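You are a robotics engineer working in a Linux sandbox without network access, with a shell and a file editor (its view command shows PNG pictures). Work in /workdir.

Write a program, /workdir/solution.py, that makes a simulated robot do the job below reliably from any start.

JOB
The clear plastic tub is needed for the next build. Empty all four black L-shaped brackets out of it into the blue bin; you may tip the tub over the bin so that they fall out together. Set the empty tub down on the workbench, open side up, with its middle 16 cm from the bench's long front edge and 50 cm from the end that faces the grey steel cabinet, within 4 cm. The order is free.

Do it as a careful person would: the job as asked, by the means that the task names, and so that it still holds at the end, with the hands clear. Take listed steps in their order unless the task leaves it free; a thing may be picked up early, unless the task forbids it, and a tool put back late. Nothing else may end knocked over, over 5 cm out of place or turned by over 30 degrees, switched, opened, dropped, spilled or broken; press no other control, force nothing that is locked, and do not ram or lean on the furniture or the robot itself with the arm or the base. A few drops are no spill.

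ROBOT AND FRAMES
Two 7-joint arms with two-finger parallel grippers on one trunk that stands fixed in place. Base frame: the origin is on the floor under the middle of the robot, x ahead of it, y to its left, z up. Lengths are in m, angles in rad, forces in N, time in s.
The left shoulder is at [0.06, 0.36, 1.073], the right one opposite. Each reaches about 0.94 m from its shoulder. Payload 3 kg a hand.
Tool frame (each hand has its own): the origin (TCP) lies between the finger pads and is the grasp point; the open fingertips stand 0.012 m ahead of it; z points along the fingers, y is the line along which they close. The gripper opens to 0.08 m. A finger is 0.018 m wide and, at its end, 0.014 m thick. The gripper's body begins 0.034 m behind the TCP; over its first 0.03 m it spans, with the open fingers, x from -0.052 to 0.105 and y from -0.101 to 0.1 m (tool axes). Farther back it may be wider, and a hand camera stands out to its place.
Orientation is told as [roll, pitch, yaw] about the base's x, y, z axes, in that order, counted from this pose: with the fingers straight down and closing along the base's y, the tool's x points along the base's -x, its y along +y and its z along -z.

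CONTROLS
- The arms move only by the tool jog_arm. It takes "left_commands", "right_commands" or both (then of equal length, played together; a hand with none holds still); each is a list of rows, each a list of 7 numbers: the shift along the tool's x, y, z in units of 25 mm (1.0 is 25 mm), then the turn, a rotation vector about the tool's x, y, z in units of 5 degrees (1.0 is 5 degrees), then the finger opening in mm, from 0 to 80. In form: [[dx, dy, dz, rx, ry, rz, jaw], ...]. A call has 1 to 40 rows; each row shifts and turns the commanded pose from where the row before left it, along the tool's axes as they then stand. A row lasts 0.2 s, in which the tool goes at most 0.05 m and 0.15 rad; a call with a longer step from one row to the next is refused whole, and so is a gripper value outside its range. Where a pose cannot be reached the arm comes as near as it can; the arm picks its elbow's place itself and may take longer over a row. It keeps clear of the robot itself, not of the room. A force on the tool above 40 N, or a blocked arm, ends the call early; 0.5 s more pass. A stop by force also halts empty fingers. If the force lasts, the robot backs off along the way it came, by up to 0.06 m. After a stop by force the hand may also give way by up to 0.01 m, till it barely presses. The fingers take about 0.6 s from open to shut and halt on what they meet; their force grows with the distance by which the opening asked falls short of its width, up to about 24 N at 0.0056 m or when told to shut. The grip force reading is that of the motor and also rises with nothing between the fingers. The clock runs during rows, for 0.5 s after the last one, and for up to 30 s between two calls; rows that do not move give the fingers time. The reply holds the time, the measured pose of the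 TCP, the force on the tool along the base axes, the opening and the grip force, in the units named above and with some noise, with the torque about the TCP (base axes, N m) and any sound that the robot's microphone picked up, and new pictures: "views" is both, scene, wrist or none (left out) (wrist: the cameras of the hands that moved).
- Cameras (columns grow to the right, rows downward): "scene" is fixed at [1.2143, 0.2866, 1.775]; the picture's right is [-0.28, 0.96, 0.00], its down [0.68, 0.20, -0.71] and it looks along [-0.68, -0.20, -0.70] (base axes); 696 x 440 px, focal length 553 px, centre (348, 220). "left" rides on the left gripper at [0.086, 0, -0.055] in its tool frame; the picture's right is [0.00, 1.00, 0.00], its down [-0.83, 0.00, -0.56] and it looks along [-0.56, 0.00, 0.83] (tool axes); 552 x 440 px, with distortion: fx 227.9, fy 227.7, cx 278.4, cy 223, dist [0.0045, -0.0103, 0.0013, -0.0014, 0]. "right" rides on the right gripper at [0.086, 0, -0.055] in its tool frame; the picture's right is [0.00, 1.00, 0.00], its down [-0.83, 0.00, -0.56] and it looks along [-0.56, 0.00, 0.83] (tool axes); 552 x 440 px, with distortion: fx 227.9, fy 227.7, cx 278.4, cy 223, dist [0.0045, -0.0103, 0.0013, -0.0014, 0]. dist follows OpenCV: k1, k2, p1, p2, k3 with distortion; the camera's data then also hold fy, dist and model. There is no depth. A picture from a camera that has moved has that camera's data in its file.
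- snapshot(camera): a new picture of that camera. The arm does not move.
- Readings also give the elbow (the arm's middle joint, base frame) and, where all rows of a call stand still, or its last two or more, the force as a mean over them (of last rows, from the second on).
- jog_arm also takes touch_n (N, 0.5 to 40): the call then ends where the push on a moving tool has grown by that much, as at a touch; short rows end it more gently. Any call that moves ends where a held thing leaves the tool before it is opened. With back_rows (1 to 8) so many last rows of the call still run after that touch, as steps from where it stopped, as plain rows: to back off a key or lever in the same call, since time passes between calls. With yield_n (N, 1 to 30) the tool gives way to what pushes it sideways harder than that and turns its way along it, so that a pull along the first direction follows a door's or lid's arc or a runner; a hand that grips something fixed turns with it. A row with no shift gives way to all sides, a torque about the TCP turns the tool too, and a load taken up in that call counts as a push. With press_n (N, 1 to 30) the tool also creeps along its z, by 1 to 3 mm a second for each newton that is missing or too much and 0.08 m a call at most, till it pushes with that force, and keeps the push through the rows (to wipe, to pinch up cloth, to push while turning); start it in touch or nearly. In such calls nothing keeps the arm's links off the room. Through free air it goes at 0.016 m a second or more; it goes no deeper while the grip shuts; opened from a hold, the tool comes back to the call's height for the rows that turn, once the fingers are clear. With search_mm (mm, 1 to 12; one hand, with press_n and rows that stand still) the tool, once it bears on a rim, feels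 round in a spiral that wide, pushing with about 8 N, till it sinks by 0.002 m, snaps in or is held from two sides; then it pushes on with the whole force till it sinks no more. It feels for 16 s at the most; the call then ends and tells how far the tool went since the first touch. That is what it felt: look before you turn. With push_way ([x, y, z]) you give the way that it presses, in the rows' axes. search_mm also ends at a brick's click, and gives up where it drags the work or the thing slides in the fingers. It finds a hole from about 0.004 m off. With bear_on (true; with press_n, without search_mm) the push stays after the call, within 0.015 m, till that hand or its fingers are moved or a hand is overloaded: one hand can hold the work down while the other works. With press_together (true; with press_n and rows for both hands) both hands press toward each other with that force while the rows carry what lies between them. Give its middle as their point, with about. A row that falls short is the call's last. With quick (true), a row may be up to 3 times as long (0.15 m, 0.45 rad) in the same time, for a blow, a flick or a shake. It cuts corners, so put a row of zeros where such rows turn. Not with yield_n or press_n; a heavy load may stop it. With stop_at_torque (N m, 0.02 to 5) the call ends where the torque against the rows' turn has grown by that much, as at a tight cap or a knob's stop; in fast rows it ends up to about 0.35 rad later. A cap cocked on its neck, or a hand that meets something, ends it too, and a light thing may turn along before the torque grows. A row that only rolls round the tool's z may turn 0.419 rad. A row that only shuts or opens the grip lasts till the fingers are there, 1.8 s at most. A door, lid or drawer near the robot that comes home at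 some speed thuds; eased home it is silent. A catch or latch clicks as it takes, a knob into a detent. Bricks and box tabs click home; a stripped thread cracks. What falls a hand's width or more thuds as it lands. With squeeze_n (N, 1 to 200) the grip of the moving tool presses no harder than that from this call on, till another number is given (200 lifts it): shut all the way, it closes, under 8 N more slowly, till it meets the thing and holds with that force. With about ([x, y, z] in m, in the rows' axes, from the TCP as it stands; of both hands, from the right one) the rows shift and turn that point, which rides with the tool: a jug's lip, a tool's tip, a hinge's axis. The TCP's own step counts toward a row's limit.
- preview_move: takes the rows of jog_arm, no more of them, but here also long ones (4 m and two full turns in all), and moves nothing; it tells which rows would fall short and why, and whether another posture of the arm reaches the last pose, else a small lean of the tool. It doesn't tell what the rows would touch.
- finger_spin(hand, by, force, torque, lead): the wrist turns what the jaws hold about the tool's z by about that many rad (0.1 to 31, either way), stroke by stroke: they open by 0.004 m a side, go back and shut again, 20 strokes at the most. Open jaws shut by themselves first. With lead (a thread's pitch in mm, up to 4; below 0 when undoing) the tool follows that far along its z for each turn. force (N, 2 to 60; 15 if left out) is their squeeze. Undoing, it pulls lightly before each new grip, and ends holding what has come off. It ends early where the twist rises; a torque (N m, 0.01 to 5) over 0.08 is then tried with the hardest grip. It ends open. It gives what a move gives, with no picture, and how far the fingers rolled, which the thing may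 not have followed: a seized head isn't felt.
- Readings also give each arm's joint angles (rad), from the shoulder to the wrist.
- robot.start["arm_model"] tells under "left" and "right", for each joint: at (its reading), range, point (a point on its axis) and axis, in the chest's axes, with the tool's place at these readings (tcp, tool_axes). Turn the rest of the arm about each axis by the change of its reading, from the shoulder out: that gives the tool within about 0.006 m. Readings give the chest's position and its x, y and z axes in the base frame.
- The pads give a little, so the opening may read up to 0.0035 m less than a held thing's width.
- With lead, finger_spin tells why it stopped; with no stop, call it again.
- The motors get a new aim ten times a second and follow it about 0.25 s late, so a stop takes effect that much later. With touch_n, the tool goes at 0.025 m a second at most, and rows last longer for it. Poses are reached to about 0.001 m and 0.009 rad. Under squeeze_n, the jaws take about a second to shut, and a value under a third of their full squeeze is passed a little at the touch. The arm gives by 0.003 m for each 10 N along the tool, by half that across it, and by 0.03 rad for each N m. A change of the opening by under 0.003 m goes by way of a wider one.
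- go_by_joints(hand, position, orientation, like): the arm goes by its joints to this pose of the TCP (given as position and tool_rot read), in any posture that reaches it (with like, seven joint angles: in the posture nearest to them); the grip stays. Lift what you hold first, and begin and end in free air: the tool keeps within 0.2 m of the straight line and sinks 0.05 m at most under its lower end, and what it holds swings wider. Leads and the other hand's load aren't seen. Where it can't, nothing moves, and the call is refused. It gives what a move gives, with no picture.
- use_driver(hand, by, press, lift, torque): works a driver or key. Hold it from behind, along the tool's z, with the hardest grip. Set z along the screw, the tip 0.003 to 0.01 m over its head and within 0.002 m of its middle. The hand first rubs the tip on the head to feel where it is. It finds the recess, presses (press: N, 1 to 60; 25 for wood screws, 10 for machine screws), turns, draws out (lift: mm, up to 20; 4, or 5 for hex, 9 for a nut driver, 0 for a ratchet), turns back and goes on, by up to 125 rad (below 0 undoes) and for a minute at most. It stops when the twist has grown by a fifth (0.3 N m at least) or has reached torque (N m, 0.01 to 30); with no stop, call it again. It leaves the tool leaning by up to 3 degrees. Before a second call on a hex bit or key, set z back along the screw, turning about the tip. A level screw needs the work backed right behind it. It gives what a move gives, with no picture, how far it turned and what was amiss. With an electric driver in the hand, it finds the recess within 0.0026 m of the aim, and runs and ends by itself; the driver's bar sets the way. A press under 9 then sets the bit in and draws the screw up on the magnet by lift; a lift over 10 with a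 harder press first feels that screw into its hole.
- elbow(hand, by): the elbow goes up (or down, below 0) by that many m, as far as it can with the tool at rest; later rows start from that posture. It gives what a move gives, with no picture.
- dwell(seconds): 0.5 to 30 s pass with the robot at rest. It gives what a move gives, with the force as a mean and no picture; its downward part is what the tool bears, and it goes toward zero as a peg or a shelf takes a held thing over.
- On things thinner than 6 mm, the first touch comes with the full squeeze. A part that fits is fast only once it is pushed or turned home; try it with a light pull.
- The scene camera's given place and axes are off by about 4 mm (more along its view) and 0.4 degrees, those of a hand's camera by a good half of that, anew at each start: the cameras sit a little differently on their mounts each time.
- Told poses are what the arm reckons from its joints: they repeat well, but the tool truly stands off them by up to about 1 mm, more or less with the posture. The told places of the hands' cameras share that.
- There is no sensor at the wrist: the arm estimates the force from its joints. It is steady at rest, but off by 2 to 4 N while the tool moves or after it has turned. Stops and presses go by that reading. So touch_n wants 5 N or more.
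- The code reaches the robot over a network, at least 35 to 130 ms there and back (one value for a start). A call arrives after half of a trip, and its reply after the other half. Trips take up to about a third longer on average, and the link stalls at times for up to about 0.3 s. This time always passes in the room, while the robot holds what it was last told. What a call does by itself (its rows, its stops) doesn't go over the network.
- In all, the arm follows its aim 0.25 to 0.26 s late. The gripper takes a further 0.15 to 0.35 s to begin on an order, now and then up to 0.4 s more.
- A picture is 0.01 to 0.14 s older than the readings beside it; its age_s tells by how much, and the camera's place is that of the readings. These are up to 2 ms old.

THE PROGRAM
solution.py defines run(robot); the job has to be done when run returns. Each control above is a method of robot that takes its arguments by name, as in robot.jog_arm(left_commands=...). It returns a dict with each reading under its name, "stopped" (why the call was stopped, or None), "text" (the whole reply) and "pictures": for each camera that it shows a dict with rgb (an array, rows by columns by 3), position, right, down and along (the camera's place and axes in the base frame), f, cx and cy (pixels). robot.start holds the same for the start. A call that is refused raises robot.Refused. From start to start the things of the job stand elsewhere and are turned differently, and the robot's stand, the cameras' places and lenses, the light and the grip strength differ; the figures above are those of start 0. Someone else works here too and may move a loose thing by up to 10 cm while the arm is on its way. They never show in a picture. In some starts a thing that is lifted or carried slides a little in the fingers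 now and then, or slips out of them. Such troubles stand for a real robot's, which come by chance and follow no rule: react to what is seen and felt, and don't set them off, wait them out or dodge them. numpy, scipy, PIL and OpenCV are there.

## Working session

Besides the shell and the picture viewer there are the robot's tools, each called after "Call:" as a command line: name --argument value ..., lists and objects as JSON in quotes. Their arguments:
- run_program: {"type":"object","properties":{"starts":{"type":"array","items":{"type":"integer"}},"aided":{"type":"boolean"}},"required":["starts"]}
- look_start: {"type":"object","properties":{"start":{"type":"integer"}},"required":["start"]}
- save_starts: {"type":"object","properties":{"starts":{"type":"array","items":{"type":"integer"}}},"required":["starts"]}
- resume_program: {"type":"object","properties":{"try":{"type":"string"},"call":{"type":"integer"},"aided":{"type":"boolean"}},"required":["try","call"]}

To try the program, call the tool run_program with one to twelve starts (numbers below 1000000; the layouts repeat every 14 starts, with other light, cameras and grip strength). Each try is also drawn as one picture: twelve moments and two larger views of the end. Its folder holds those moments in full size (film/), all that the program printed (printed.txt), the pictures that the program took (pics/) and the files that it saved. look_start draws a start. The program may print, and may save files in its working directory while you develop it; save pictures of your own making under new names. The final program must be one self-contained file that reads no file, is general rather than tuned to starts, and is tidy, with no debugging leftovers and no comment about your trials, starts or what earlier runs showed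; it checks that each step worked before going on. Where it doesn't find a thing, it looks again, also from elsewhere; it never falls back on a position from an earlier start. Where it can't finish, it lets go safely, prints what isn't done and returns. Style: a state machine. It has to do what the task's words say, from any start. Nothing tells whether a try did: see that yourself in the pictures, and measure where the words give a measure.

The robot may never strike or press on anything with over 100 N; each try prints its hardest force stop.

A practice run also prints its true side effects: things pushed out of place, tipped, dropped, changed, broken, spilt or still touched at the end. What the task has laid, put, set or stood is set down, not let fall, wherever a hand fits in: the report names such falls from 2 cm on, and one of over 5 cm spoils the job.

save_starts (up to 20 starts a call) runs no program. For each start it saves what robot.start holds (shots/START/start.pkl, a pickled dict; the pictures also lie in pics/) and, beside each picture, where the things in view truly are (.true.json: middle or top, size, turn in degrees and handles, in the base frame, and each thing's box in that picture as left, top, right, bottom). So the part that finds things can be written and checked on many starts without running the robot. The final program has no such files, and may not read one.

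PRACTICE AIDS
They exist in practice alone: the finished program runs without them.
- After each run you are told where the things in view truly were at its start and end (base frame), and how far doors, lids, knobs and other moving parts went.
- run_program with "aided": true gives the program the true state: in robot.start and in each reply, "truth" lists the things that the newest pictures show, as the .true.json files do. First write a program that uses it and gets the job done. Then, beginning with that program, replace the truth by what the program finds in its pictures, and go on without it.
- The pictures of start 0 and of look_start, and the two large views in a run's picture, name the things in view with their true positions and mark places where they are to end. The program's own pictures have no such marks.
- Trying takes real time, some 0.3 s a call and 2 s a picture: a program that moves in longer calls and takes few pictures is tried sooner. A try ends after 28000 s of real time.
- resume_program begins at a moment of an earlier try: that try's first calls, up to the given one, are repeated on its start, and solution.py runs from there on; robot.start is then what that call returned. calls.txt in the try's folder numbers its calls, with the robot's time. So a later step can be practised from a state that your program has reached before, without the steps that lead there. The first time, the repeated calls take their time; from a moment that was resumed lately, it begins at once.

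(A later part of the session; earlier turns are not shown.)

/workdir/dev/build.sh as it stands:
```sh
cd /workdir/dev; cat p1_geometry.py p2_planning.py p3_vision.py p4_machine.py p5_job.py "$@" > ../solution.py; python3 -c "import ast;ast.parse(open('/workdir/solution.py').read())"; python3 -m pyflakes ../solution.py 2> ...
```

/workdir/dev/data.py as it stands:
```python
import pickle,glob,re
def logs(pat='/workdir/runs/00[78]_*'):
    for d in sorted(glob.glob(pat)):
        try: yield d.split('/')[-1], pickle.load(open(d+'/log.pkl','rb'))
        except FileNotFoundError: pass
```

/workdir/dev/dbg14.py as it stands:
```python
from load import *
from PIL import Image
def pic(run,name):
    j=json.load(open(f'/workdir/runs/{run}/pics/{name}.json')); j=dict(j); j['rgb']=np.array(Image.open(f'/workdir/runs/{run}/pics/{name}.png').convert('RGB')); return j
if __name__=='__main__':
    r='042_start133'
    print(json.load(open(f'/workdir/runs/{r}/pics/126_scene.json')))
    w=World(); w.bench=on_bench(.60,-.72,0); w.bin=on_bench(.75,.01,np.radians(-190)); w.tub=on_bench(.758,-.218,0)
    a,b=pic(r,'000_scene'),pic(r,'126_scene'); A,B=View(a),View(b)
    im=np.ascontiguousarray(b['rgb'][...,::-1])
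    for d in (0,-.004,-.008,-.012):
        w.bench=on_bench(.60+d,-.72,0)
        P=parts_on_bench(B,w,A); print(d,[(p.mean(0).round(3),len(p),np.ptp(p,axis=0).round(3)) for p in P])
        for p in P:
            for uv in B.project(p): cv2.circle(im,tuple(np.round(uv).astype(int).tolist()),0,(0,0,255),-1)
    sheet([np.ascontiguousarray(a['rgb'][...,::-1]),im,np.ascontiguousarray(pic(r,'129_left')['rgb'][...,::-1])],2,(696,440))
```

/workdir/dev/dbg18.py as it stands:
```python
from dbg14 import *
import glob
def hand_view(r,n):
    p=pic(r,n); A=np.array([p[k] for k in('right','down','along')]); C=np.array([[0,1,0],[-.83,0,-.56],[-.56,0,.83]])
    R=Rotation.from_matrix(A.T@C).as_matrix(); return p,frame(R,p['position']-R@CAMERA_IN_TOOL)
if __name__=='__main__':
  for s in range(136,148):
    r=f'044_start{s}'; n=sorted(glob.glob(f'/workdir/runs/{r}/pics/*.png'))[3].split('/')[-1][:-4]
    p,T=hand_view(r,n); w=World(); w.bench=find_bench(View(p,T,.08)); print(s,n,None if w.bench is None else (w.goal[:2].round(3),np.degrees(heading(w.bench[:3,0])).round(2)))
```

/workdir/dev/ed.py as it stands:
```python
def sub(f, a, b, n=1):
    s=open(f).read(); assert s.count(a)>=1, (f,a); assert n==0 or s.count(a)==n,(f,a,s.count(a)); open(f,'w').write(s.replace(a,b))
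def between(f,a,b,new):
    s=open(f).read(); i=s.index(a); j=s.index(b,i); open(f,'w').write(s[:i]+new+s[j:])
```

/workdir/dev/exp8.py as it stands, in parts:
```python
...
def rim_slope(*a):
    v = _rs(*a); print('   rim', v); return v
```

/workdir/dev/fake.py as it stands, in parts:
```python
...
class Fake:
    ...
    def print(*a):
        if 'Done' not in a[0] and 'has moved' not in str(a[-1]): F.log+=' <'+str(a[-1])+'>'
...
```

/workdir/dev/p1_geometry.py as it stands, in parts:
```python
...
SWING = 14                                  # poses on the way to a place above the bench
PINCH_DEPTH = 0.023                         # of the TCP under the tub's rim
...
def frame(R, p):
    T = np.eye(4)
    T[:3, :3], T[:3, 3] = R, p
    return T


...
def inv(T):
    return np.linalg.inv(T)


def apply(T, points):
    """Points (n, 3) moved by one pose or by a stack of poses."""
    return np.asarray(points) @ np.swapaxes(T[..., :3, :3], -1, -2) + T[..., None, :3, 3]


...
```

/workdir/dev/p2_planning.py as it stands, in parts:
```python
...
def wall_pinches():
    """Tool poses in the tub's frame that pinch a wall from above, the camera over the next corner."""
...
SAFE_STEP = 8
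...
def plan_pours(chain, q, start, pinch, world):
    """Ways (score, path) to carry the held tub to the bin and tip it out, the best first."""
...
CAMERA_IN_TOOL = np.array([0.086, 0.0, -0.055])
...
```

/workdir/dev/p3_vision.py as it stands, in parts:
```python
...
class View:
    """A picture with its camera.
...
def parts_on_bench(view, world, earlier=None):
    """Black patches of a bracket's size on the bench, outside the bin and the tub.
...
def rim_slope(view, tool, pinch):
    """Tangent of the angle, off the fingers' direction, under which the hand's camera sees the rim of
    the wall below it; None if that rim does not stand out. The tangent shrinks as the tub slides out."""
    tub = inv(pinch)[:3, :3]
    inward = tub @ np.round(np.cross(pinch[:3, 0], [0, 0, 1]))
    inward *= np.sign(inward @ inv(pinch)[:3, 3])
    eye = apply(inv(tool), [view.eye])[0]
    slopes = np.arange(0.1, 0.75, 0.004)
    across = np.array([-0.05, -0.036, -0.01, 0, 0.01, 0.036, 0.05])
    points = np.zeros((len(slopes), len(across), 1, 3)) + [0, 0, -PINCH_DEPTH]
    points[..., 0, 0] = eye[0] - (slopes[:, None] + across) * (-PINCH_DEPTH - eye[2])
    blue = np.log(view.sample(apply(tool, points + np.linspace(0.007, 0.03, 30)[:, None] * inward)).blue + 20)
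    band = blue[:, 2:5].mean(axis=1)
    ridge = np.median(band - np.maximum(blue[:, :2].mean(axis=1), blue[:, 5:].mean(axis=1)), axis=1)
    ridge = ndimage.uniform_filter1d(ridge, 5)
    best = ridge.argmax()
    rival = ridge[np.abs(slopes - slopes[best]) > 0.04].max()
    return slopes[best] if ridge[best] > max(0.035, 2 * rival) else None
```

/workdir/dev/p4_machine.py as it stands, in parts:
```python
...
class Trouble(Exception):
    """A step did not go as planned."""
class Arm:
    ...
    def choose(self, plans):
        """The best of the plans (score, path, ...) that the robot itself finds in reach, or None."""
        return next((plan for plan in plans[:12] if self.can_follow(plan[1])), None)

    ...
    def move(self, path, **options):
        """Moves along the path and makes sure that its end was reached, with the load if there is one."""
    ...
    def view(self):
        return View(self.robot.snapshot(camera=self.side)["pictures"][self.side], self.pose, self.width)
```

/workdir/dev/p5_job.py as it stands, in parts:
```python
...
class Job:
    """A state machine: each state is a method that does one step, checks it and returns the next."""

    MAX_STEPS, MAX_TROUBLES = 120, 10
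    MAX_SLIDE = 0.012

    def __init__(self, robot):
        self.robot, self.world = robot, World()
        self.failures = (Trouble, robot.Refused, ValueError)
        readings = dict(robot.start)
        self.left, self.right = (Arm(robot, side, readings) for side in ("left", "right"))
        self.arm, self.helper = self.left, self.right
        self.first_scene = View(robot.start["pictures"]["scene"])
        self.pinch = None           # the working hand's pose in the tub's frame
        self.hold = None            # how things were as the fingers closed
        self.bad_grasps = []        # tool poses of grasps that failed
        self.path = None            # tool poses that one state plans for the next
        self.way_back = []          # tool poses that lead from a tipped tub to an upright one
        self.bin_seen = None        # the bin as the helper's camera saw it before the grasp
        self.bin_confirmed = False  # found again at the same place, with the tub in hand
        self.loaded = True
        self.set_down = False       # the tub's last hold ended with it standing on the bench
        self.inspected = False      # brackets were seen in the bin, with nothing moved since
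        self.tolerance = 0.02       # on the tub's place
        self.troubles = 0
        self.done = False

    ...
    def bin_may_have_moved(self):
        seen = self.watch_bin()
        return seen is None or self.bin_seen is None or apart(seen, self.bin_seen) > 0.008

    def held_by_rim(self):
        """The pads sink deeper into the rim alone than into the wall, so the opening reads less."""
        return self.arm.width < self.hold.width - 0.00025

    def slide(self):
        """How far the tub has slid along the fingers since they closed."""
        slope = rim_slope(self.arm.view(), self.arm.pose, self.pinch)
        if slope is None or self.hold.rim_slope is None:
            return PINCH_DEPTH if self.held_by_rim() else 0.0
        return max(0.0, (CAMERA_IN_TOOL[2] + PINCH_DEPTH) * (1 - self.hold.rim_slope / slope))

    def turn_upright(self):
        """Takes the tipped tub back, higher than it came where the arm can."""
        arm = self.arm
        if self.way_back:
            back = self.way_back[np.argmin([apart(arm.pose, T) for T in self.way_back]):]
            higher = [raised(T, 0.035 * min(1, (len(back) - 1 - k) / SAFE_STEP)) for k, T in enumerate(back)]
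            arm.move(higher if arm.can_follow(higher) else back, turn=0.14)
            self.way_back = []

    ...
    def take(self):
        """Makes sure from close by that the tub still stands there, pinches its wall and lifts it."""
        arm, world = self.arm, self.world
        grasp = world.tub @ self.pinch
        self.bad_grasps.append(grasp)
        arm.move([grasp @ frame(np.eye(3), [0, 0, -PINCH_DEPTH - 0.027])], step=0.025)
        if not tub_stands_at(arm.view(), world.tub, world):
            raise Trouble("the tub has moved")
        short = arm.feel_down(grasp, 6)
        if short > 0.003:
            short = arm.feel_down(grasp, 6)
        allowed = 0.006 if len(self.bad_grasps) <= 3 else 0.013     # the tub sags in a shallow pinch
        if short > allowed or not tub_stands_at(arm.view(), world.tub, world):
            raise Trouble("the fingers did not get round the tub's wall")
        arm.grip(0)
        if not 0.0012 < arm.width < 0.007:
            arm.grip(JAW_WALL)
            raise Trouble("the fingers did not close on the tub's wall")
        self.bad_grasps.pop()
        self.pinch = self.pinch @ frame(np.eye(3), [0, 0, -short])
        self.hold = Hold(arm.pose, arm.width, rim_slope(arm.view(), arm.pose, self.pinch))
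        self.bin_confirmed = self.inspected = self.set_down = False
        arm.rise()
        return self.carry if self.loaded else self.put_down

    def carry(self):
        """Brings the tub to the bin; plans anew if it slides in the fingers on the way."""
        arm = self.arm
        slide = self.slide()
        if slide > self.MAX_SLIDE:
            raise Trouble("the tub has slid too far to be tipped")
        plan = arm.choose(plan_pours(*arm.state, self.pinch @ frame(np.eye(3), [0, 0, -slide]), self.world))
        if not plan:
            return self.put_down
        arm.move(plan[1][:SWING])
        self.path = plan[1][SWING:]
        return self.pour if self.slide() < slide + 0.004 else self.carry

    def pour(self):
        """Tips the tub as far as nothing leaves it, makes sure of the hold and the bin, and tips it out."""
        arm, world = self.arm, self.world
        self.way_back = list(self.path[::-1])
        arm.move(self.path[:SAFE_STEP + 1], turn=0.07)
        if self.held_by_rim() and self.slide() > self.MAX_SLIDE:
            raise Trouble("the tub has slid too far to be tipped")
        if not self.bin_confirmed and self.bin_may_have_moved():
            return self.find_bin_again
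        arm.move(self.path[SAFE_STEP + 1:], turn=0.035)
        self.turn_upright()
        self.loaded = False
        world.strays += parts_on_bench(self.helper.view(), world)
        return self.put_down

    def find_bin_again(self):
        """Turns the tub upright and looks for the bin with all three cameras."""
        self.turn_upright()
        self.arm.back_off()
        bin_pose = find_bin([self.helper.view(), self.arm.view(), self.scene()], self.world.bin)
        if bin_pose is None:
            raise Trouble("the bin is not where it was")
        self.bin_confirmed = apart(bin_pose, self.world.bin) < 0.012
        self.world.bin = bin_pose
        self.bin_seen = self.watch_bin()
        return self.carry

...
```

View /workdir/view/m.png

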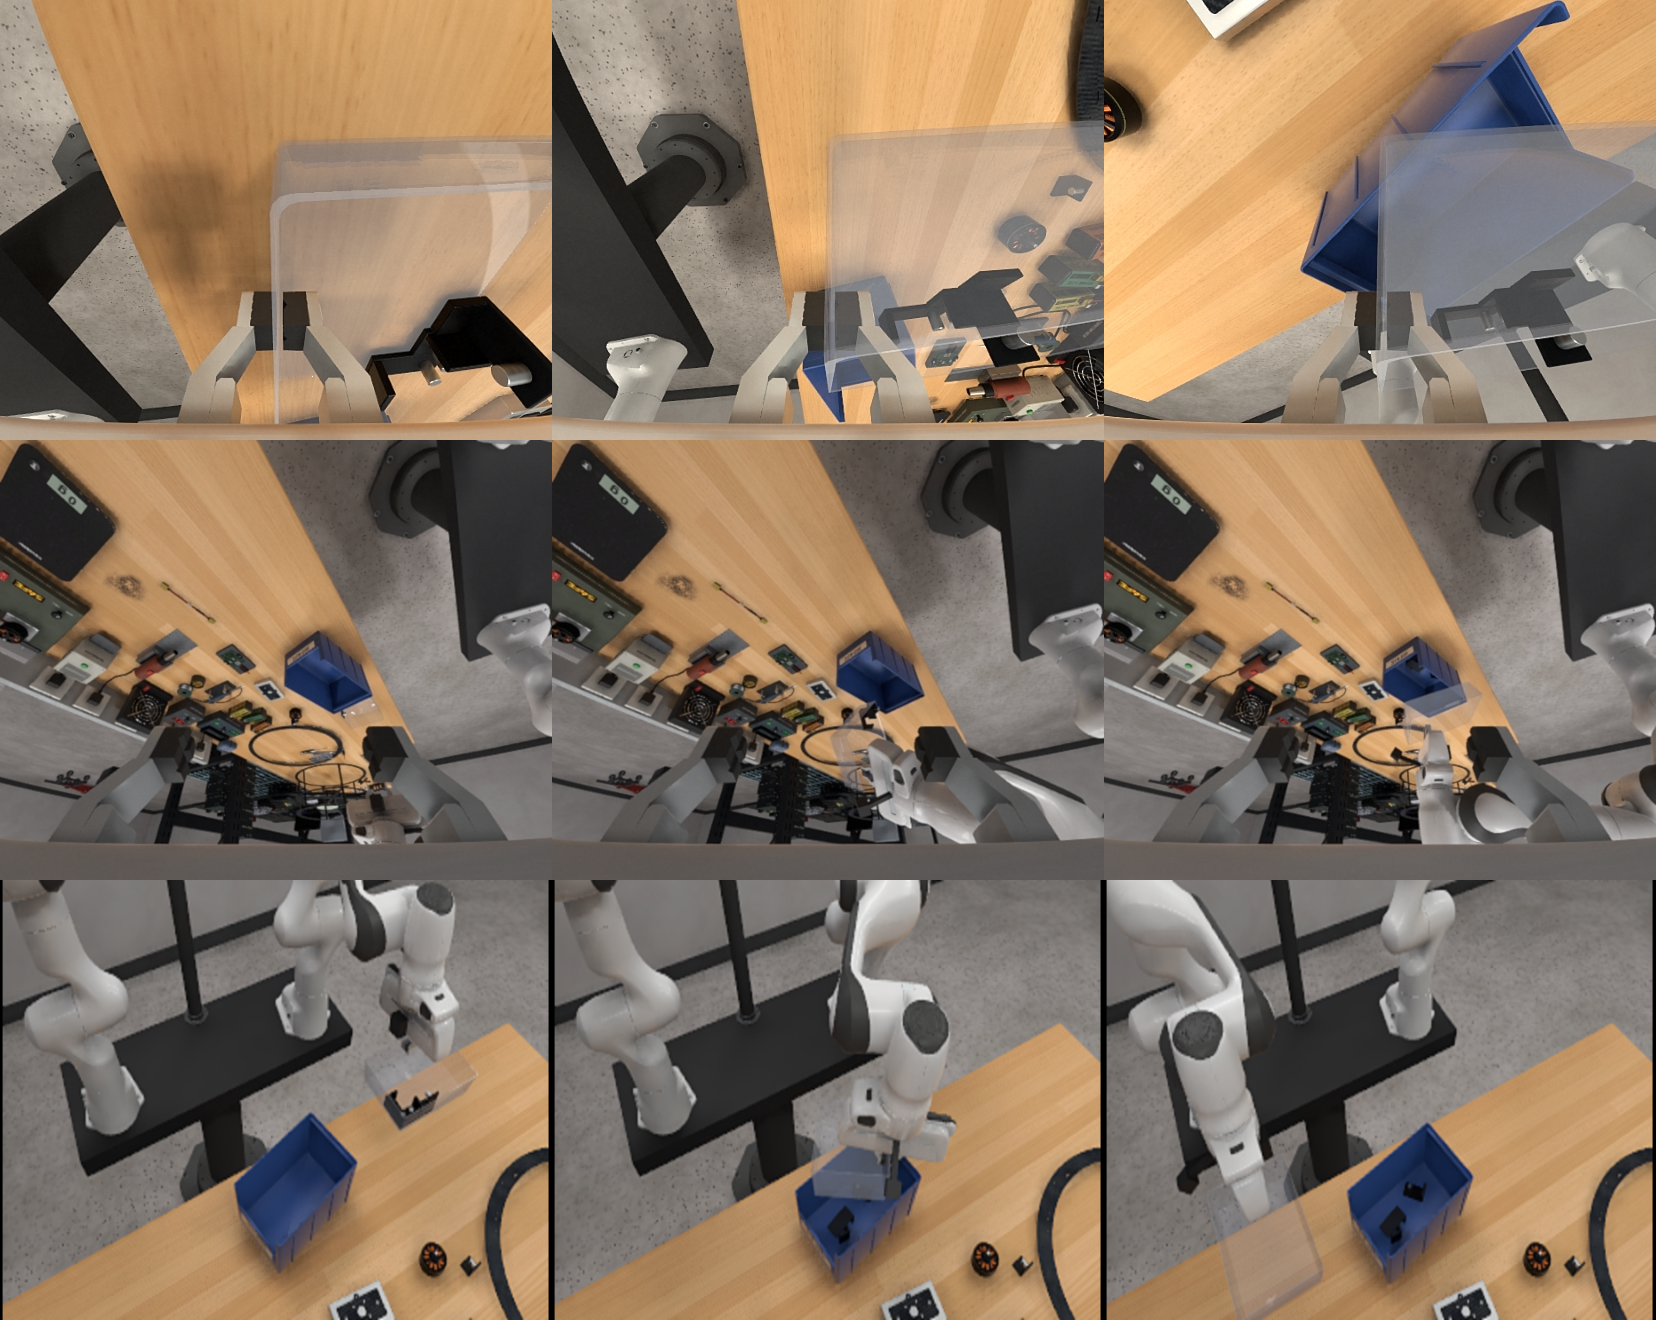

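```bash
cd /workdir/dev; cat > dbg21.py <<'E'
"""collects every loaded hold (grasp picture + later wrist pictures) from all runs, aided or not"""
from dbg18 import *
import os,re
H=[]
for d in sorted(glob.glob('/workdir/runs/0*')):
    run=d.split('/')[-1]
    if run[:3]<'011' or '029'<=run[:3]<='041': continue
    if os.path.exists(d+'/log.pkl'):
        L=pickle.load(open(d+'/log.pkl','rb')); cur=None
        for e in L:
            if not e['holds'] or e['cam']!=e['side']: continue
            if e['tag'] not in('take','carry','pour'): continue
            t=e['truth'].get('clear parts tub'); P=e['pose'][e['cam']]; off=None
            if 'clear parts tub' in e['fresh']: off=1000*P[:3,:3].T@(np.array(t['centre'])-apply(P@inv(e['pinch']),[[0,0,.026]])[0])
            s=dict(pic=e['pic'],tool=P,w=e['width'][e['cam']],off=off,tag=e['tag'],name=str(e['time']))
            if e['tag']=='take': cur=dict(run=run,pinch=e['pinch'],take=s,later=[]); H.append(cur)
            elif cur: cur['later'].append(s)
    else:
        calls=[l.split() for l in open(d+'/calls.txt')]; seq=''.join(c[3][0] for c in calls)
        names=[f.split('/')[-1][:-4] for f in sorted(glob.glob(d+'/pics/*.png'))][3:]
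        idx=[i for i,c in enumerate(seq) if c=='s']
        if len(idx)!=len(names): print('skip',run); continue
        at=dict(zip(idx,names))
        for m in re.finditer('jsjsjsjsp?',seq):pass
        for i in idx:
            n=at[i]
            if 'scene' in n or seq[i-3:i+3]!='jsjsjs' : continue
            p,T=hand_view(run,n)
            if T[2,3]>.95 or i+2 not in at or at[i+2][4:]!=n[4:]: continue
            p2,T2=hand_view(run,at[i+2])
            if T2[2,3]<1.05: continue
            # the wall leans outward by the draft: the tub lies on the side the fingers point to
            side=np.sign(T[:3,1]@np.array([*T[:2,2],0])); 
            pin=[q for q in wall_pinches()[:2] if np.sign(inv(q)[1,3])==side][0]
            cur=dict(run=run,pinch=pin,take=dict(pic=p,tool=T,w=.0027,off=None,tag='take',name=n),later=[dict(pic=p2,tool=T2,w=.0027,off=None,tag='carry',name=at[i+2])]); H.append(cur)
            if seq[i+3:i+6]=='pjs':
                p3,T3=hand_view(run,at[i+5]); cur['later'].append(dict(pic=p3,tool=T3,w=.0027,off=None,tag='carry',name=at[i+5]))
                if seq[i+6:i+8]=='js' and at[i+7][4:]==n[4:]:
                    p4,T4=hand_view(run,at[i+7]); cur['later'].append(dict(pic=p4,tool=T4,w=.0027,off=None,tag='pour',name=at[i+7]))
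H=[h for h in H if h['later']]
pickle.dump(H,open('holds.pkl','wb')); print(len(H),sum(len(h['later']) for h in H))
E
OMP_NUM_THREADS=1 python3 dbg21.py; cat > dbg22.py <<'E'
from load import *
import collections
H=pickle.load(open('holds.pkl','rb')); C=collections.Counter()
sl=lambda s,h:rim_slope(View(s['pic'],s['tool'],s['w']),s['tool'],h['pinch'])
for h in H:
    s0=sl(h['take'],h); C['take',s0 is None]+=1
    if s0 is None: print('take none',h['run'],h['take']['name'])
    for s in h['later']:
        up=s['tool'][2,2]<-.9; s1=sl(s,h); C['up' if up else 'tilt',s1 is None]+=1
        true=None if s['off'] is None or h['take']['off'] is None else round(float((s['off']-h['take']['off'])[2]))
        est=None if s1 is None or s0 is None else round(1000*(CAMERA_IN_TOOL[2]+PINCH_DEPTH)*(1-s0/s1))
        if up and (est is None or abs(est)>2 or abs(true or 0)>3): print(h['run'],s['name'],'est',est,'true',true)
print(C)
E
OMP_NUM_THREADS=1 python3 dbg22.py
```

```text
124 276
018_start45 37.8 est 24 true 26
018_start45 71.4 est 8 true 9
018_start45 77.9 est 8 true 9
018_start45 85.9 est 8 true 9
018_start45 90.5 est 8 true 9
018_start47 97.6 est 7 true 7
018_start47 101.4 est 7 true 7
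018_start47 110.0 est 7 true 8
018_start47 115.1 est 7 true 7
018_start47 158.6 est 34 true 27
018_start48 37.9 est 26 true 27
018_start48 71.2 est 8 true 9
018_start48 75.0 est 8 true 9
018_start48 82.8 est 8 true 9
018_start48 87.3 est 8 true 9
020_start116 026_left est 5 true None
020_start116 030_left est 5 true None
028_start14 45.4 est None true 0
028_start18 78.0 est None true 15
028_start18 81.8 est None true 14
028_start20 36.7 est 6 true 8
028_start20 36.7 est 6 true 8
028_start20 40.7 est 7 true 8
028_start23 34.5 est None true 1
028_start25 39.5 est None true 2
028_start25 43.2 est None true 2
045_start157 026_left est -9 true None
045_start157 030_left est -9 true None
045_start157 162_left est None true None
045_start157 165_left est None true None
Counter({('up', False): 245, ('take', False): 124, ('tilt', True): 20, ('up', True): 8, ('tilt', False): 3})
```

```bash
cd /workdir/dev; for i in 1 2 3 4 5; do cp p${i}_*.py bak/p${i}_v5.py; done; python3 - <<'E'
from ed import *
f='p5_job.py'
sub(f,'''    MAX_SLIDE = 0.012
''','''    MAX_SLIDE = 0.012
    RIM_DENT = 0.00025              # the opening reads this much less, at least, on the rim than on the wall
''')
between(f,'    def held_by_rim(self):','    def turn_upright(self):','''    def slide(self):
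        """How far the upright tub's rim has slid or swivelled in the fingers since they closed.

        A rim that is lost from sight counts as a long slide. Where that keeps happening, the light may be
        to blame, and the opening decides."""
        slope = rim_slope(self.arm.view(), self.arm.pose, self.pinch)
        if self.hold.rim_slope is not None:
            if slope is not None:
                return abs((CAMERA_IN_TOOL[2] + PINCH_DEPTH) * (1 - self.hold.rim_slope / slope))
            self.rims_lost += 1
            if self.rims_lost <= 3:
                return PINCH_DEPTH
        return PINCH_DEPTH if self.arm.width < self.hold.width - self.RIM_DENT else 0.0

''')
sub(f,'''        self.bad_grasps = []        # tool poses of grasps that failed
''','''        self.hold_rechecked = False
        self.rims_lost = 0
        self.bad_grasps = []        # tool poses of grasps that failed
''')
sub(f,'self.bin_confirmed = self.inspected = self.set_down = False','self.hold_rechecked = self.bin_confirmed = self.inspected = self.set_down = False')
between(f,'    def carry(self):','    def find_bin_again(self):','''    def carry(self):
        """Brings the tub to the bin; plans anew if it slides in the fingers on the way."""
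        arm = self.arm
        slide = self.slide()
        if slide > self.MAX_SLIDE:
            self.bad_grasps.append(self.hold.pose)
            raise Trouble("the tub seems to have slid too far to be tipped")
        plan = arm.choose(plan_pours(*arm.state, self.pinch @ frame(np.eye(3), [0, 0, -slide]), self.world))
        if not plan:
            return self.put_down
        arm.move(plan[1][:SWING])
        self.path = plan[1][SWING:]
        return self.pour if self.slide() < slide + 0.004 else self.carry

    def pour(self):
        """Tips the tub as far as nothing leaves it, makes sure of the hold and the bin, and tips it out.

        The opening shrinks with a slide, but may with the tilt alone: only the upright tub's rim tells."""
        arm, world = self.arm, self.world
        upright_width = arm.width
        self.way_back = list(self.path[::-1])
        arm.move(self.path[:SAFE_STEP + 1], turn=0.07)
        if arm.width < upright_width - self.RIM_DENT and not self.hold_rechecked:
            self.hold_rechecked = True
            self.turn_upright()
            return self.carry
        if not self.bin_confirmed and self.bin_may_have_moved():
            return self.find_bin_again
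        arm.move(self.path[SAFE_STEP + 1:], turn=0.035)
        self.turn_upright()
        self.loaded = False
        world.strays += parts_on_bench(self.helper.view(), world)
        return self.put_down

''')
sub('p3_vision.py','''None if that rim does not stand out. The tangent shrinks as the tub slides out."""''','''None if that rim does not stand out. The tangent changes as the tub slides."""''')
E
cat > exp9.py <<'E'

# ---- stop after the first half tilt; variant of the grasp by start
class Stop(BaseException): pass
def _pour(s):
    w = s.arm.width; s.way_back = list(s.path[::-1]); s.arm.move(s.path[:SAFE_STEP + 1], turn=0.07)
    print('TILT', s.hold.width, w, s.arm.width, s.arm.readings[s.arm.side + '_grip_force']); s.give_up = lambda: None
    return None
Job.pour = _pour
JAW_WALL = 28
E
sh build.sh spy.py exp9.py; awk 'length>120{print FILENAME": "FNR}' p*.py
```

```text
1425 ../solution.py
```

Call:
run_program --starts '[155,144,151]' --aided true

```text
start 155: the program ran to its end; ended at 45 s after 25 calls; force stops 0; side effects: parts tub tipped; parts tub is still touched; picture: runs/047_start155/film.png
truly, at the start (base frame, m): short camera bracket middle [0.733, 0.275, 0.917], turned 19.0 degrees; parts bin middle [0.829, -0.018, 0.962], turned 2.0 degrees; long camera bracket middle [0.809, 0.301, 0.917], turned 19.0 degrees; tiny camera bracket middle [0.792, 0.35, 0.917], turned 19.0 degrees; medium camera bracket middle [0.717, 0.325, 0.917], turned 19.0 degrees; clear parts tub middle [0.763, 0.312, 0.926], turned 19.0 degrees; workbench front strip top [0.74, 0.07, 0.9], turned -90.0 degrees
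truly, at the end (base frame, m): short camera bracket middle [0.852, 0.069, 1.115], turned -80.0 degrees; parts bin middle [0.829, -0.018, 0.962], turned 2.0 degrees; long camera bracket middle [0.857, 0.034, 1.086], turned -80.0 degrees; tiny camera bracket middle [0.879, 0.009, 1.094], turned -80.0 degrees; medium camera bracket middle [0.875, 0.037, 1.118], turned -80.0 degrees; clear parts tub middle [0.875, 0.056, 1.16], turned -80.0 degrees; workbench front strip top [0.74, 0.07, 0.9], turned -90.0 degrees; carbon motor plate middle [0.97, 0.05, 0.921], turned -97.0 degrees; assembly jig middle [0.97, 0.05, 0.91], turned -97.0 degrees; brushless motor middle [0.97, 0.24, 0.923], turned -90.0 degrees; battery pack middle [1.125, 0.15, 0.925], turned -8.0 degrees; battery pack middle [1.145, 0.085, 0.925], turned 4.0 degrees; battery pack middle [1.14, 0.225, 0.925], turned 11.0 degrees; soldering iron middle [1.092, -0.05, 0.938], turned 180.0 degrees; clamped circuit board middle [0.97, -0.14, 0.909], turned -90.0 degrees
truly, parts that move: bench scale tare button slides from 0 (shut) to 2 (open) mm: -0 at the start, -0 to -0 on the way, -0 at the end

start 144: the program ran to its end; ended at 58 s after 31 calls; force stops 0; side effects: parts tub tipped; parts tub is still touched; picture: runs/047_start144/film.png
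truly, at the start (base frame, m): short camera bracket middle [0.681, 0.244, 0.917], turned 99.0 degrees; parts bin middle [0.728, 0.074, 0.962], turned 90.0 degrees; long camera bracket middle [0.669, 0.323, 0.917], turned 99.0 degrees; tiny camera bracket middle [0.617, 0.315, 0.917], turned 99.0 degrees; medium camera bracket middle [0.629, 0.236, 0.917], turned 99.0 degrees; clear parts tub middle [0.65, 0.28, 0.926], turned 99.0 degrees; workbench front strip top [0.69, 0.07, 0.9], turned -90.0 degrees
truly, at the end (base frame, m): short camera bracket middle [0.74, 0.111, 1.075], turned -5.0 degrees; parts bin middle [0.728, 0.074, 0.962], turned 90.0 degrees; long camera bracket middle [0.787, 0.114, 1.112], turned 2.0 degrees; tiny camera bracket middle [0.763, 0.13, 1.124], turned 2.0 degrees; medium camera bracket middle [0.734, 0.13, 1.101], turned 2.0 degrees; clear parts tub middle [0.773, 0.134, 1.159], turned 2.0 degrees; workbench front strip top [0.69, 0.07, 0.9], turned -90.0 degrees; brushless motor middle [0.92, 0.24, 0.923], turned -90.0 degrees; carbon motor plate middle [0.92, 0.05, 0.921], turned -97.0 degrees; outer jig screw middle [0.916, 0.014, 0.924], turned to 0.0 degrees (shut 0.0, open 612.0); assembly jig middle [0.92, 0.05, 0.91], turned -97.0 degrees; battery pack middle [1.075, 0.15, 0.925], turned -8.0 degrees; short red lead middle [0.92, -0.103, 0.916], turned -90.0 degrees
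truly, parts that move: bench scale tare button slides from 0 (shut) to 2 (open) mm: -0 at the start, -0 to -0 on the way, -0 at the end; shrink sleeve slides from -12 (shut) to 76 (open) mm: -0 at the start, -0 to -0 on the way, -0 at the end; outer jig screw turns from 0 (shut) to 612 (open) degrees: 0 at the start, 0 to 0 on the way, 0 at the end

start 151: the program ran to its end; ended at 43 s after 25 calls; force stops 0; side effects: parts tub tipped; parts tub is still touched; picture: runs/047_start151/film.png
truly, at the start (base frame, m): short camera bracket middle [0.619, 0.169, 0.917], turned 15.0 degrees; parts bin middle [0.658, -0.03, 0.962], turned 111.0 degrees; long camera bracket middle [0.696, 0.189, 0.917], turned 15.0 degrees; tiny camera bracket middle [0.683, 0.239, 0.917], turned 15.0 degrees; medium camera bracket middle [0.606, 0.219, 0.917], turned 15.0 degrees; clear parts tub middle [0.651, 0.203, 0.926], turned 15.0 degrees; workbench front strip top [0.64, 0.07, 0.9], turned -90.0 degrees
truly, at the end (base frame, m): short camera bracket middle [0.636, -0.104, 1.132], turned 36.0 degrees; parts bin middle [0.658, -0.03, 0.962], turned 111.0 degrees; long camera bracket middle [0.684, -0.089, 1.12], turned 31.0 degrees; tiny camera bracket middle [0.653, -0.07, 1.073], turned 36.0 degrees; medium camera bracket middle [0.593, -0.114, 1.134], turned 36.0 degrees; clear parts tub middle [0.639, -0.107, 1.158], turned 36.0 degrees; workbench front strip top [0.64, 0.07, 0.9], turned -90.0 degrees; short red lead middle [0.87, -0.103, 0.916], turned -90.0 degrees; clamped circuit board middle [0.87, -0.14, 0.909], turned -90.0 degrees
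truly, parts that move: bench scale tare button slides from 0 (shut) to 2 (open) mm: -0 at the start, -0 to -0 on the way, -0 at the end; near jig screw turns from 0 (shut) to 612 (open) degrees: 0 at the start, 0 to 0 on the way, 0 at the end
```

```bash
cd /workdir; grep TILT runs/047_*/notes.txt | head -80; ls dev; wc -l dev/p*.py; cat dev/build.sh
```

```text
runs/047_start144/notes.txt:TILT 0.0029 0.0029 0.0029 25.3
runs/047_start151/notes.txt:TILT 0.0028 0.0025 0.0025 40.1
runs/047_start155/notes.txt:TILT 0.0028 0.0028 0.0024 35.9
aided.py
bak
binview.py
brief.sh
build.sh
chk.py
d113.py
data.py
dbg.py
dbg1.py
dbg10.py
dbg11.py
dbg12.py
dbg13.py
dbg14.py
dbg15.py
dbg16.py
dbg17.py
dbg18.py
dbg19.py
dbg2.py
dbg20.py
dbg21.py
dbg22.py
dbg3.py
dbg4.py
dbg5.py
dbg6.py
dbg7.py
dbg8.py
dbg9.py
ed.py
ev1.py
ev2.py
ev3.py
ev4.py
ev5.py
ev6.py
ev7.py
evx.py
exp1.py
exp2.py
exp3.py
exp4.py
exp5.py
exp6.py
exp7.py
exp8.py
exp9.py
explore1.py
expo.py
fake.py
holds.pkl
kin.py
last.sh
load.py
mont.py
old_p1.py
old_p2.py
opts.py
p1_geometry.py
p2_planning.py
p3_vision.py
p4_machine.py
p5_job.py
show.py
spy.py
spy_c.py
st1.py
strips.json
summ.sh
tr.py
  199 dev/p1_geometry.py
  293 dev/p2_planning.py
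  355 dev/p3_vision.py
  106 dev/p4_machine.py
  403 dev/p5_job.py
 1356 total
cd /workdir/dev; cat p1_geometry.py p2_planning.py p3_vision.py p4_machine.py p5_job.py "$@" > ../solution.py; python3 -c "import ast;ast.parse(open('/workdir/solution.py').read())"; python3 -m pyflakes ../solution.py 2>/dev/null | head; wc -l ../solution.py
```

```bash
cd /workdir/dev; cat p5_job.py
```

```text
# ---------------------------------------------------------------- the job

Hold = namedtuple("Hold", "pose width rim_slope")


class Job:
    """A state machine: each state is a method that does one step, checks it and returns the next."""

    MAX_STEPS, MAX_TROUBLES = 120, 10
    MAX_SLIDE = 0.012
    RIM_DENT = 0.00025              # the opening reads this much less, at least, on the rim than on the wall

    def __init__(self, robot):
        self.robot, self.world = robot, World()
        self.failures = (Trouble, robot.Refused, ValueError)
        readings = dict(robot.start)
        self.left, self.right = (Arm(robot, side, readings) for side in ("left", "right"))
        self.arm, self.helper = self.left, self.right
        self.first_scene = View(robot.start["pictures"]["scene"])
        self.pinch = None           # the working hand's pose in the tub's frame
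        self.hold = None            # how things were as the fingers closed
        self.hold_rechecked = False
        self.rims_lost = 0
        self.bad_grasps = []        # tool poses of grasps that failed
        self.path = None            # tool poses that one state plans for the next
        self.way_back = []          # tool poses that lead from a tipped tub to an upright one
        self.bin_seen = None        # the bin as the helper's camera saw it before the grasp
        self.bin_confirmed = False  # found again at the same place, with the tub in hand
        self.loaded = True
        self.set_down = False       # the tub's last hold ended with it standing on the bench
        self.inspected = False      # brackets were seen in the bin, with nothing moved since
        self.tolerance = 0.02       # on the tub's place
        self.troubles = 0
        self.done = False

    def run(self):
        state = self.find_bench
        for _ in range(self.MAX_STEPS):
            try:
                state = state()
            except self.failures as trouble:
                print("Trouble:", trouble)
                self.troubles += 1
                state = self.recover if self.troubles <= self.MAX_TROUBLES else None
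            if state is None:
                break
        if self.done:
            print("Done: the tub is emptied into the bin and stands at its place; no bracket shows on the bench.")
        else:
            self.give_up()

    # ------------------------------------------------------------ helpers

    def work_with(self, arm):
        """Makes this arm the working one and takes the other out of its way."""
        self.arm, self.helper = (arm, self.left if arm is self.right else self.right)
        self.helper.park()

    def arms_by_distance(self, spot):
        return sorted((self.left, self.right), key=lambda arm: np.linalg.norm(arm.chain.shoulder - spot))

    def plan_for_first_able(self, arms, planner, *details):
        """A path for the first of the arms that has one; that arm becomes the working one."""
        for arm in arms:
            self.work_with(arm)
            plan = arm.choose(planner(*arm.state, self.world, *details))
            if plan:
                return plan[1]
        return None

    def look_at(self, spot, height=0.40):
        """A view from above the spot, or None where neither hand gets there.

        The nearer hand looks, unless its camera overexposes and the other hand gets there too."""
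        spot = np.array([*spot[:2], BENCH_Z])
        arms = sorted(self.arms_by_distance(spot), key=lambda arm: arm.dazzled)
        path = self.plan_for_first_able(arms, plan_looks, spot, height)
        if path is None:
            return None
        self.arm.move(path, step=0.035)
        return self.arm.view()

    def scene(self):
        return View(self.robot.snapshot(camera="scene")["pictures"]["scene"])

    def note_tub(self, view, tub):
        self.world.tub = tub
        self.world.in_tub = parts_in_tub(view, tub, self.world)
        self.loaded = len(self.world.in_tub) > 0

    def note_strays(self, views):
        self.world.strays = [stray for view in views for stray in parts_on_bench(view, self.world)]

    def tub_in_place(self):
        tub = self.world.tub
        return self.set_down and tub is not None and np.linalg.norm(tub[:3, 3] - self.world.goal) < self.tolerance

    def watch_bin(self):
        """The bin's pose to the helper's camera, or None if it is not about where it was."""
        fit = BIN_SHAPE.fit(self.world.bin, [self.helper.view()], FROM_NEAR)
        return fit.pose if fit.share > 0.45 and apart(fit.pose, self.world.bin) < 0.028 else None

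    def bin_may_have_moved(self):
        seen = self.watch_bin()
        return seen is None or self.bin_seen is None or apart(seen, self.bin_seen) > 0.008

    def slide(self):
        """How far the upright tub's rim has slid or swivelled in the fingers since they closed.

        A rim that is lost from sight counts as a long slide. Where that keeps happening, the light may be
        to blame, and the opening decides."""
        slope = rim_slope(self.arm.view(), self.arm.pose, self.pinch)
        if self.hold.rim_slope is not None:
            if slope is not None:
                return abs((CAMERA_IN_TOOL[2] + PINCH_DEPTH) * (1 - self.hold.rim_slope / slope))
            self.rims_lost += 1
            if self.rims_lost <= 3:
                return PINCH_DEPTH
        return PINCH_DEPTH if self.arm.width < self.hold.width - self.RIM_DENT else 0.0

    def turn_upright(self):
        """Takes the tipped tub back, higher than it came where the arm can."""
        arm = self.arm
        if self.way_back:
            back = self.way_back[np.argmin([apart(arm.pose, T) for T in self.way_back]):]
            higher = [raised(T, 0.035 * min(1, (len(back) - 1 - k) / SAFE_STEP)) for k, T in enumerate(back)]
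            arm.move(higher if arm.can_follow(higher) else back, turn=0.14)
            self.way_back = []

    def lower_and_release(self, target):
        """Stands the held thing on the bench by feel, lets go and rises. It may have slid down in the fingers."""
        arm = self.arm
        arm.move([raised(target, 0.06)], step=0.025)
        for touch_n in (5, 7, 8):
            above = arm.feel_down(raised(target, -0.008), touch_n) - 0.008
            if above < 0.004 or not arm.holds:
                break
        if not arm.holds or above > 0.04:
            raise Trouble("the load did not come to stand on the bench")
        arm.release()
        arm.rise()

    def leave_safely(self):
        """Gets the working hand empty and clear of the bench; a held thing goes back where it was taken."""
        arm = self.arm
        if arm.holds:
            self.turn_upright()
            arm.rise()
            path = reach_down(*arm.state, self.hold.pose)
            arm.move(self.world.keep_over_bench(path[:SWING], self.pinch))
            self.lower_and_release(path[-1])
        else:
            self.way_back = []
            if arm.jaw == 0:
                self.world.tub = arm.pose @ inv(self.pinch)
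                arm.release()
            arm.back_off()

    def give_up(self):
        for step in (self.leave_safely, self.arm.park, self.helper.park):
            try:
                step()
            except self.failures as trouble:
                print("Trouble:", trouble)
        if self.loaded:
            print("Not done: the tub is not emptied into the bin.")
        elif self.world.strays or not self.inspected:
            print("Not done: not all brackets were seen to be in the bin.")
        if not self.tub_in_place():
            print("Not done: the tub was not both set down and seen at its place.")

    # ------------------------------------------------------------ states

    def find_bench(self):
        """Looks for the bench's corner by the cabinet, from which the tub's place is measured."""
        for spot in ((0.66, -0.62), (0.72, -0.48), (0.58, -0.76), (0.66, -0.30)):
            view = self.look_at(spot)
            self.world.bench = view and find_bench(view)
            if self.world.bench is not None:
                return self.survey
        raise Trouble("the bench's corner was not found")

    def survey(self):
        """Finds the tub and the bin: first where they were last seen, then all along the bench."""
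        world = self.world
        spots = [T[:3, 3] for T in (world.tub, world.bin) if T is not None]
        spots += [(world.goal[0], y) for y in (0.17, -0.17, 0.42, -0.42, 0.0)]
        views, world.tub, bin_pose, self.inspected = [], None, None, False
        for spot in spots:
            view = self.look_at(spot)
            if view is None:
                continue
            views.append(view)
            if bin_pose is None:
                bin_pose = find_bin(views + [self.helper.view()], world.bin)
            if world.tub is None and (tub := find_tub(view, world)) is not None:
                self.note_tub(view, tub)
            if world.tub is not None and bin_pose is not None:
                world.bin = bin_pose
                self.note_strays(views)
                return self.decide
        raise Trouble(f"the {'bin' if bin_pose is None else 'tub'} was not found")

    def decide(self):
        """Picks the next part of the job from what was last seen."""
        if self.world.strays and not self.loaded:
            return self.look_at_strays
        if self.loaded or not self.tub_in_place():
            return self.reach
        return self.finish if self.inspected else self.inspect

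    def reach(self):
        """Picks the hand and the wall that suit what is to come, and looks from above that wall."""
        world = self.world
        options = []
        for arm in self.arms_by_distance(world.tub[:3, 3]):
            options += [(score, path, pinch, arm) for score, path, pinch in
                        plan_grasps(*arm.state, world, self.loaded, self.bad_grasps)]
            if any(score > LEADS_ON / 2 for score, *_ in options):
                break
        for arm in dict.fromkeys(option[3] for option in ranked(options)):
            self.work_with(arm)
            plan = arm.choose([option for option in ranked(options) if option[3] is arm])
            if plan:
                break
        else:
            raise Trouble("no hand reaches the tub")
        _, path, self.pinch, _ = plan
        if self.loaded:
            self.bin_seen = self.watch_bin()
        arm.jaw = JAW_WALL
        arm.move(path[:SWING], step=0.035)
        tub = follow_tub(arm.view(), world.tub)
        if tub is not None:
            world.tub = tub
        return self.take

    def take(self):
        """Makes sure from close by that the tub still stands there, pinches its wall and lifts it."""
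        arm, world = self.arm, self.world
        grasp = world.tub @ self.pinch
        self.bad_grasps.append(grasp)
        arm.move([grasp @ frame(np.eye(3), [0, 0, -PINCH_DEPTH - 0.027])], step=0.025)
        if not tub_stands_at(arm.view(), world.tub, world):
            raise Trouble("the tub has moved")
        short = arm.feel_down(grasp, 6)
        if short > 0.003:
            short = arm.feel_down(grasp, 6)
        allowed = 0.006 if len(self.bad_grasps) <= 3 else 0.013     # the tub sags in a shallow pinch
        if short > allowed or not tub_stands_at(arm.view(), world.tub, world):
            raise Trouble("the fingers did not get round the tub's wall")
        arm.grip(0)
        if not 0.0012 < arm.width < 0.007:
            arm.grip(JAW_WALL)
            raise Trouble("the fingers did not close on the tub's wall")
        self.bad_grasps.pop()
        self.pinch = self.pinch @ frame(np.eye(3), [0, 0, -short])
        self.hold = Hold(arm.pose, arm.width, rim_slope(arm.view(), arm.pose, self.pinch))
        self.hold_rechecked = self.bin_confirmed = self.inspected = self.set_down = False
        arm.rise()
        return self.carry if self.loaded else self.put_down

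    def carry(self):
        """Brings the tub to the bin; plans anew if it slides in the fingers on the way."""
        arm = self.arm
        slide = self.slide()
        if slide > self.MAX_SLIDE:
            self.bad_grasps.append(self.hold.pose)
            raise Trouble("the tub seems to have slid too far to be tipped")
        plan = arm.choose(plan_pours(*arm.state, self.pinch @ frame(np.eye(3), [0, 0, -slide]), self.world))
        if not plan:
            return self.put_down
        arm.move(plan[1][:SWING])
        self.path = plan[1][SWING:]
        return self.pour if self.slide() < slide + 0.004 else self.carry

    def pour(self):
        """Tips the tub as far as nothing leaves it, makes sure of the hold and the bin, and tips it out.

        The opening shrinks with a slide, but may with the tilt alone: only the upright tub's rim tells."""
        arm, world = self.arm, self.world
        upright_width = arm.width
        self.way_back = list(self.path[::-1])
        arm.move(self.path[:SAFE_STEP + 1], turn=0.07)
        if arm.width < upright_width - self.RIM_DENT and not self.hold_rechecked:
            self.hold_rechecked = True
            self.turn_upright()
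            return self.carry
        if not self.bin_confirmed and self.bin_may_have_moved():
            return self.find_bin_again
        arm.move(self.path[SAFE_STEP + 1:], turn=0.035)
        self.turn_upright()
        self.loaded = False
        world.strays += parts_on_bench(self.helper.view(), world)
        return self.put_down

    def find_bin_again(self):
        """Turns the tub upright and looks for the bin with all three cameras."""
        self.turn_upright()
        self.arm.back_off()
        bin_pose = find_bin([self.helper.view(), self.arm.view(), self.scene()], self.world.bin)
        if bin_pose is None:
            raise Trouble("the bin is not where it was")
        self.bin_confirmed = apart(bin_pose, self.world.bin) < 0.012
        self.world.bin = bin_pose
        self.bin_seen = self.watch_bin()
        return self.carry

    def put_down(self):
        """Stands the tub on its goal or, where that will not do, within the other hand's reach."""
        arm, world = self.arm, self.world
        misses = (0.0, 0.01, 0.02, 0.028) if arm is self.arms_by_distance(world.goal)[0] else (0.0, 0.01)
        to_goal = None if self.loaded else arm.choose(plan_goal(*arm.state, self.pinch, world, misses))
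        plan = to_goal or arm.choose(plan_relay(*arm.state, self.pinch, world, self.helper.state))
        if not plan:
            self.bad_grasps.append(self.hold.pose)
            raise Trouble("there is no room for the tub with this hold")
        arm.move(plan[1][:SWING])
        self.lower_and_release(plan[1][-1])
        world.tub, self.set_down = plan[1][-1] @ inv(self.pinch), True
        if to_goal:
            self.tolerance = max(0.02, np.linalg.norm(world.tub[:3, 3] - world.goal) + 0.005)
        else:
            world.relays.append(world.tub[:3, 3])
        view = arm.view()
        tub = follow_tub(view, world.tub)
        if tub is None:
            return self.survey
        self.note_tub(view, tub)
        return self.decide

    def look_at_strays(self):
        """Takes a close look at what seems to lie on the bench, till it finds a bracket that a hand gets at."""
        world = self.world
        suspects, world.strays = world.strays, []
        for suspect in suspects:
            spot = suspect.mean(axis=0)
            view = self.look_at(spot, 0.30)
            patches = parts_on_bench(view, world) if view else []
            near = [patch for patch in patches if np.linalg.norm(patch.mean(axis=0) - spot) < 0.07]
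            if near:
                world.strays += near
                self.path = self.plan_for_first_able(self.arms_by_distance(spot), plan_fetches, np.vstack(near))
                if self.path is not None:
                    return self.fetch
            elif not (view and shows_bare(view, suspect)):
                world.strays.append(suspect)
        if not world.strays:
            return self.decide
        return None if self.tub_in_place() else self.reach

    def fetch(self):
        """Picks up a bracket that has fallen on the bench and drops it into the bin."""
        arm = self.arm
        down, to_bin = np.split(self.path, [SWING + 4])
        arm.jaw = JAW_BRACKET
        arm.move([*down[:SWING], raised(down[-1], 0.06)])
        if arm.feel_down(raised(down[-1], -0.006), 6) > 0.016:
            raise Trouble("the fingers did not get round the bracket")
        arm.grip(0)
        self.hold = Hold(arm.pose, arm.width, None)
        if not arm.holds:
            arm.release()
            raise Trouble("the fingers missed the bracket")
        arm.move(to_bin, step=0.025)
        arm.release()
        arm.rise()
        return self.survey

    def inspect(self):
        """Looks into the bin, at the tub and, with the scene camera too, at the bench round them."""
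        world = self.world
        over_bin = self.look_at(world.bin[:3, 3])
        over_tub = self.look_at(world.tub[:3, 3])
        tub = over_bin and over_tub and follow_tub(over_tub, world.tub)
        if tub is None:
            return self.survey
        self.note_tub(over_tub, tub)
        self.note_strays([over_bin, over_tub, self.helper.view()])
        self.arm.park()
        world.strays += parts_on_bench(self.scene(), world, self.first_scene)
        self.inspected = parts_show_in_bin(over_bin, world.bin)
        if not (self.inspected or self.loaded or world.strays):
            raise Trouble("no brackets show in the bin")
        return self.decide

    def finish(self):
        """Takes both hands clear."""
        self.arm.park()
        self.helper.park()
        self.done = True
        return None

    def recover(self):
        """After any trouble: empties the hand and starts afresh from what the cameras show."""
        self.leave_safely()
        return self.find_bench if self.world.bench is None else self.survey


def run(robot):
    Job(robot).run()
```

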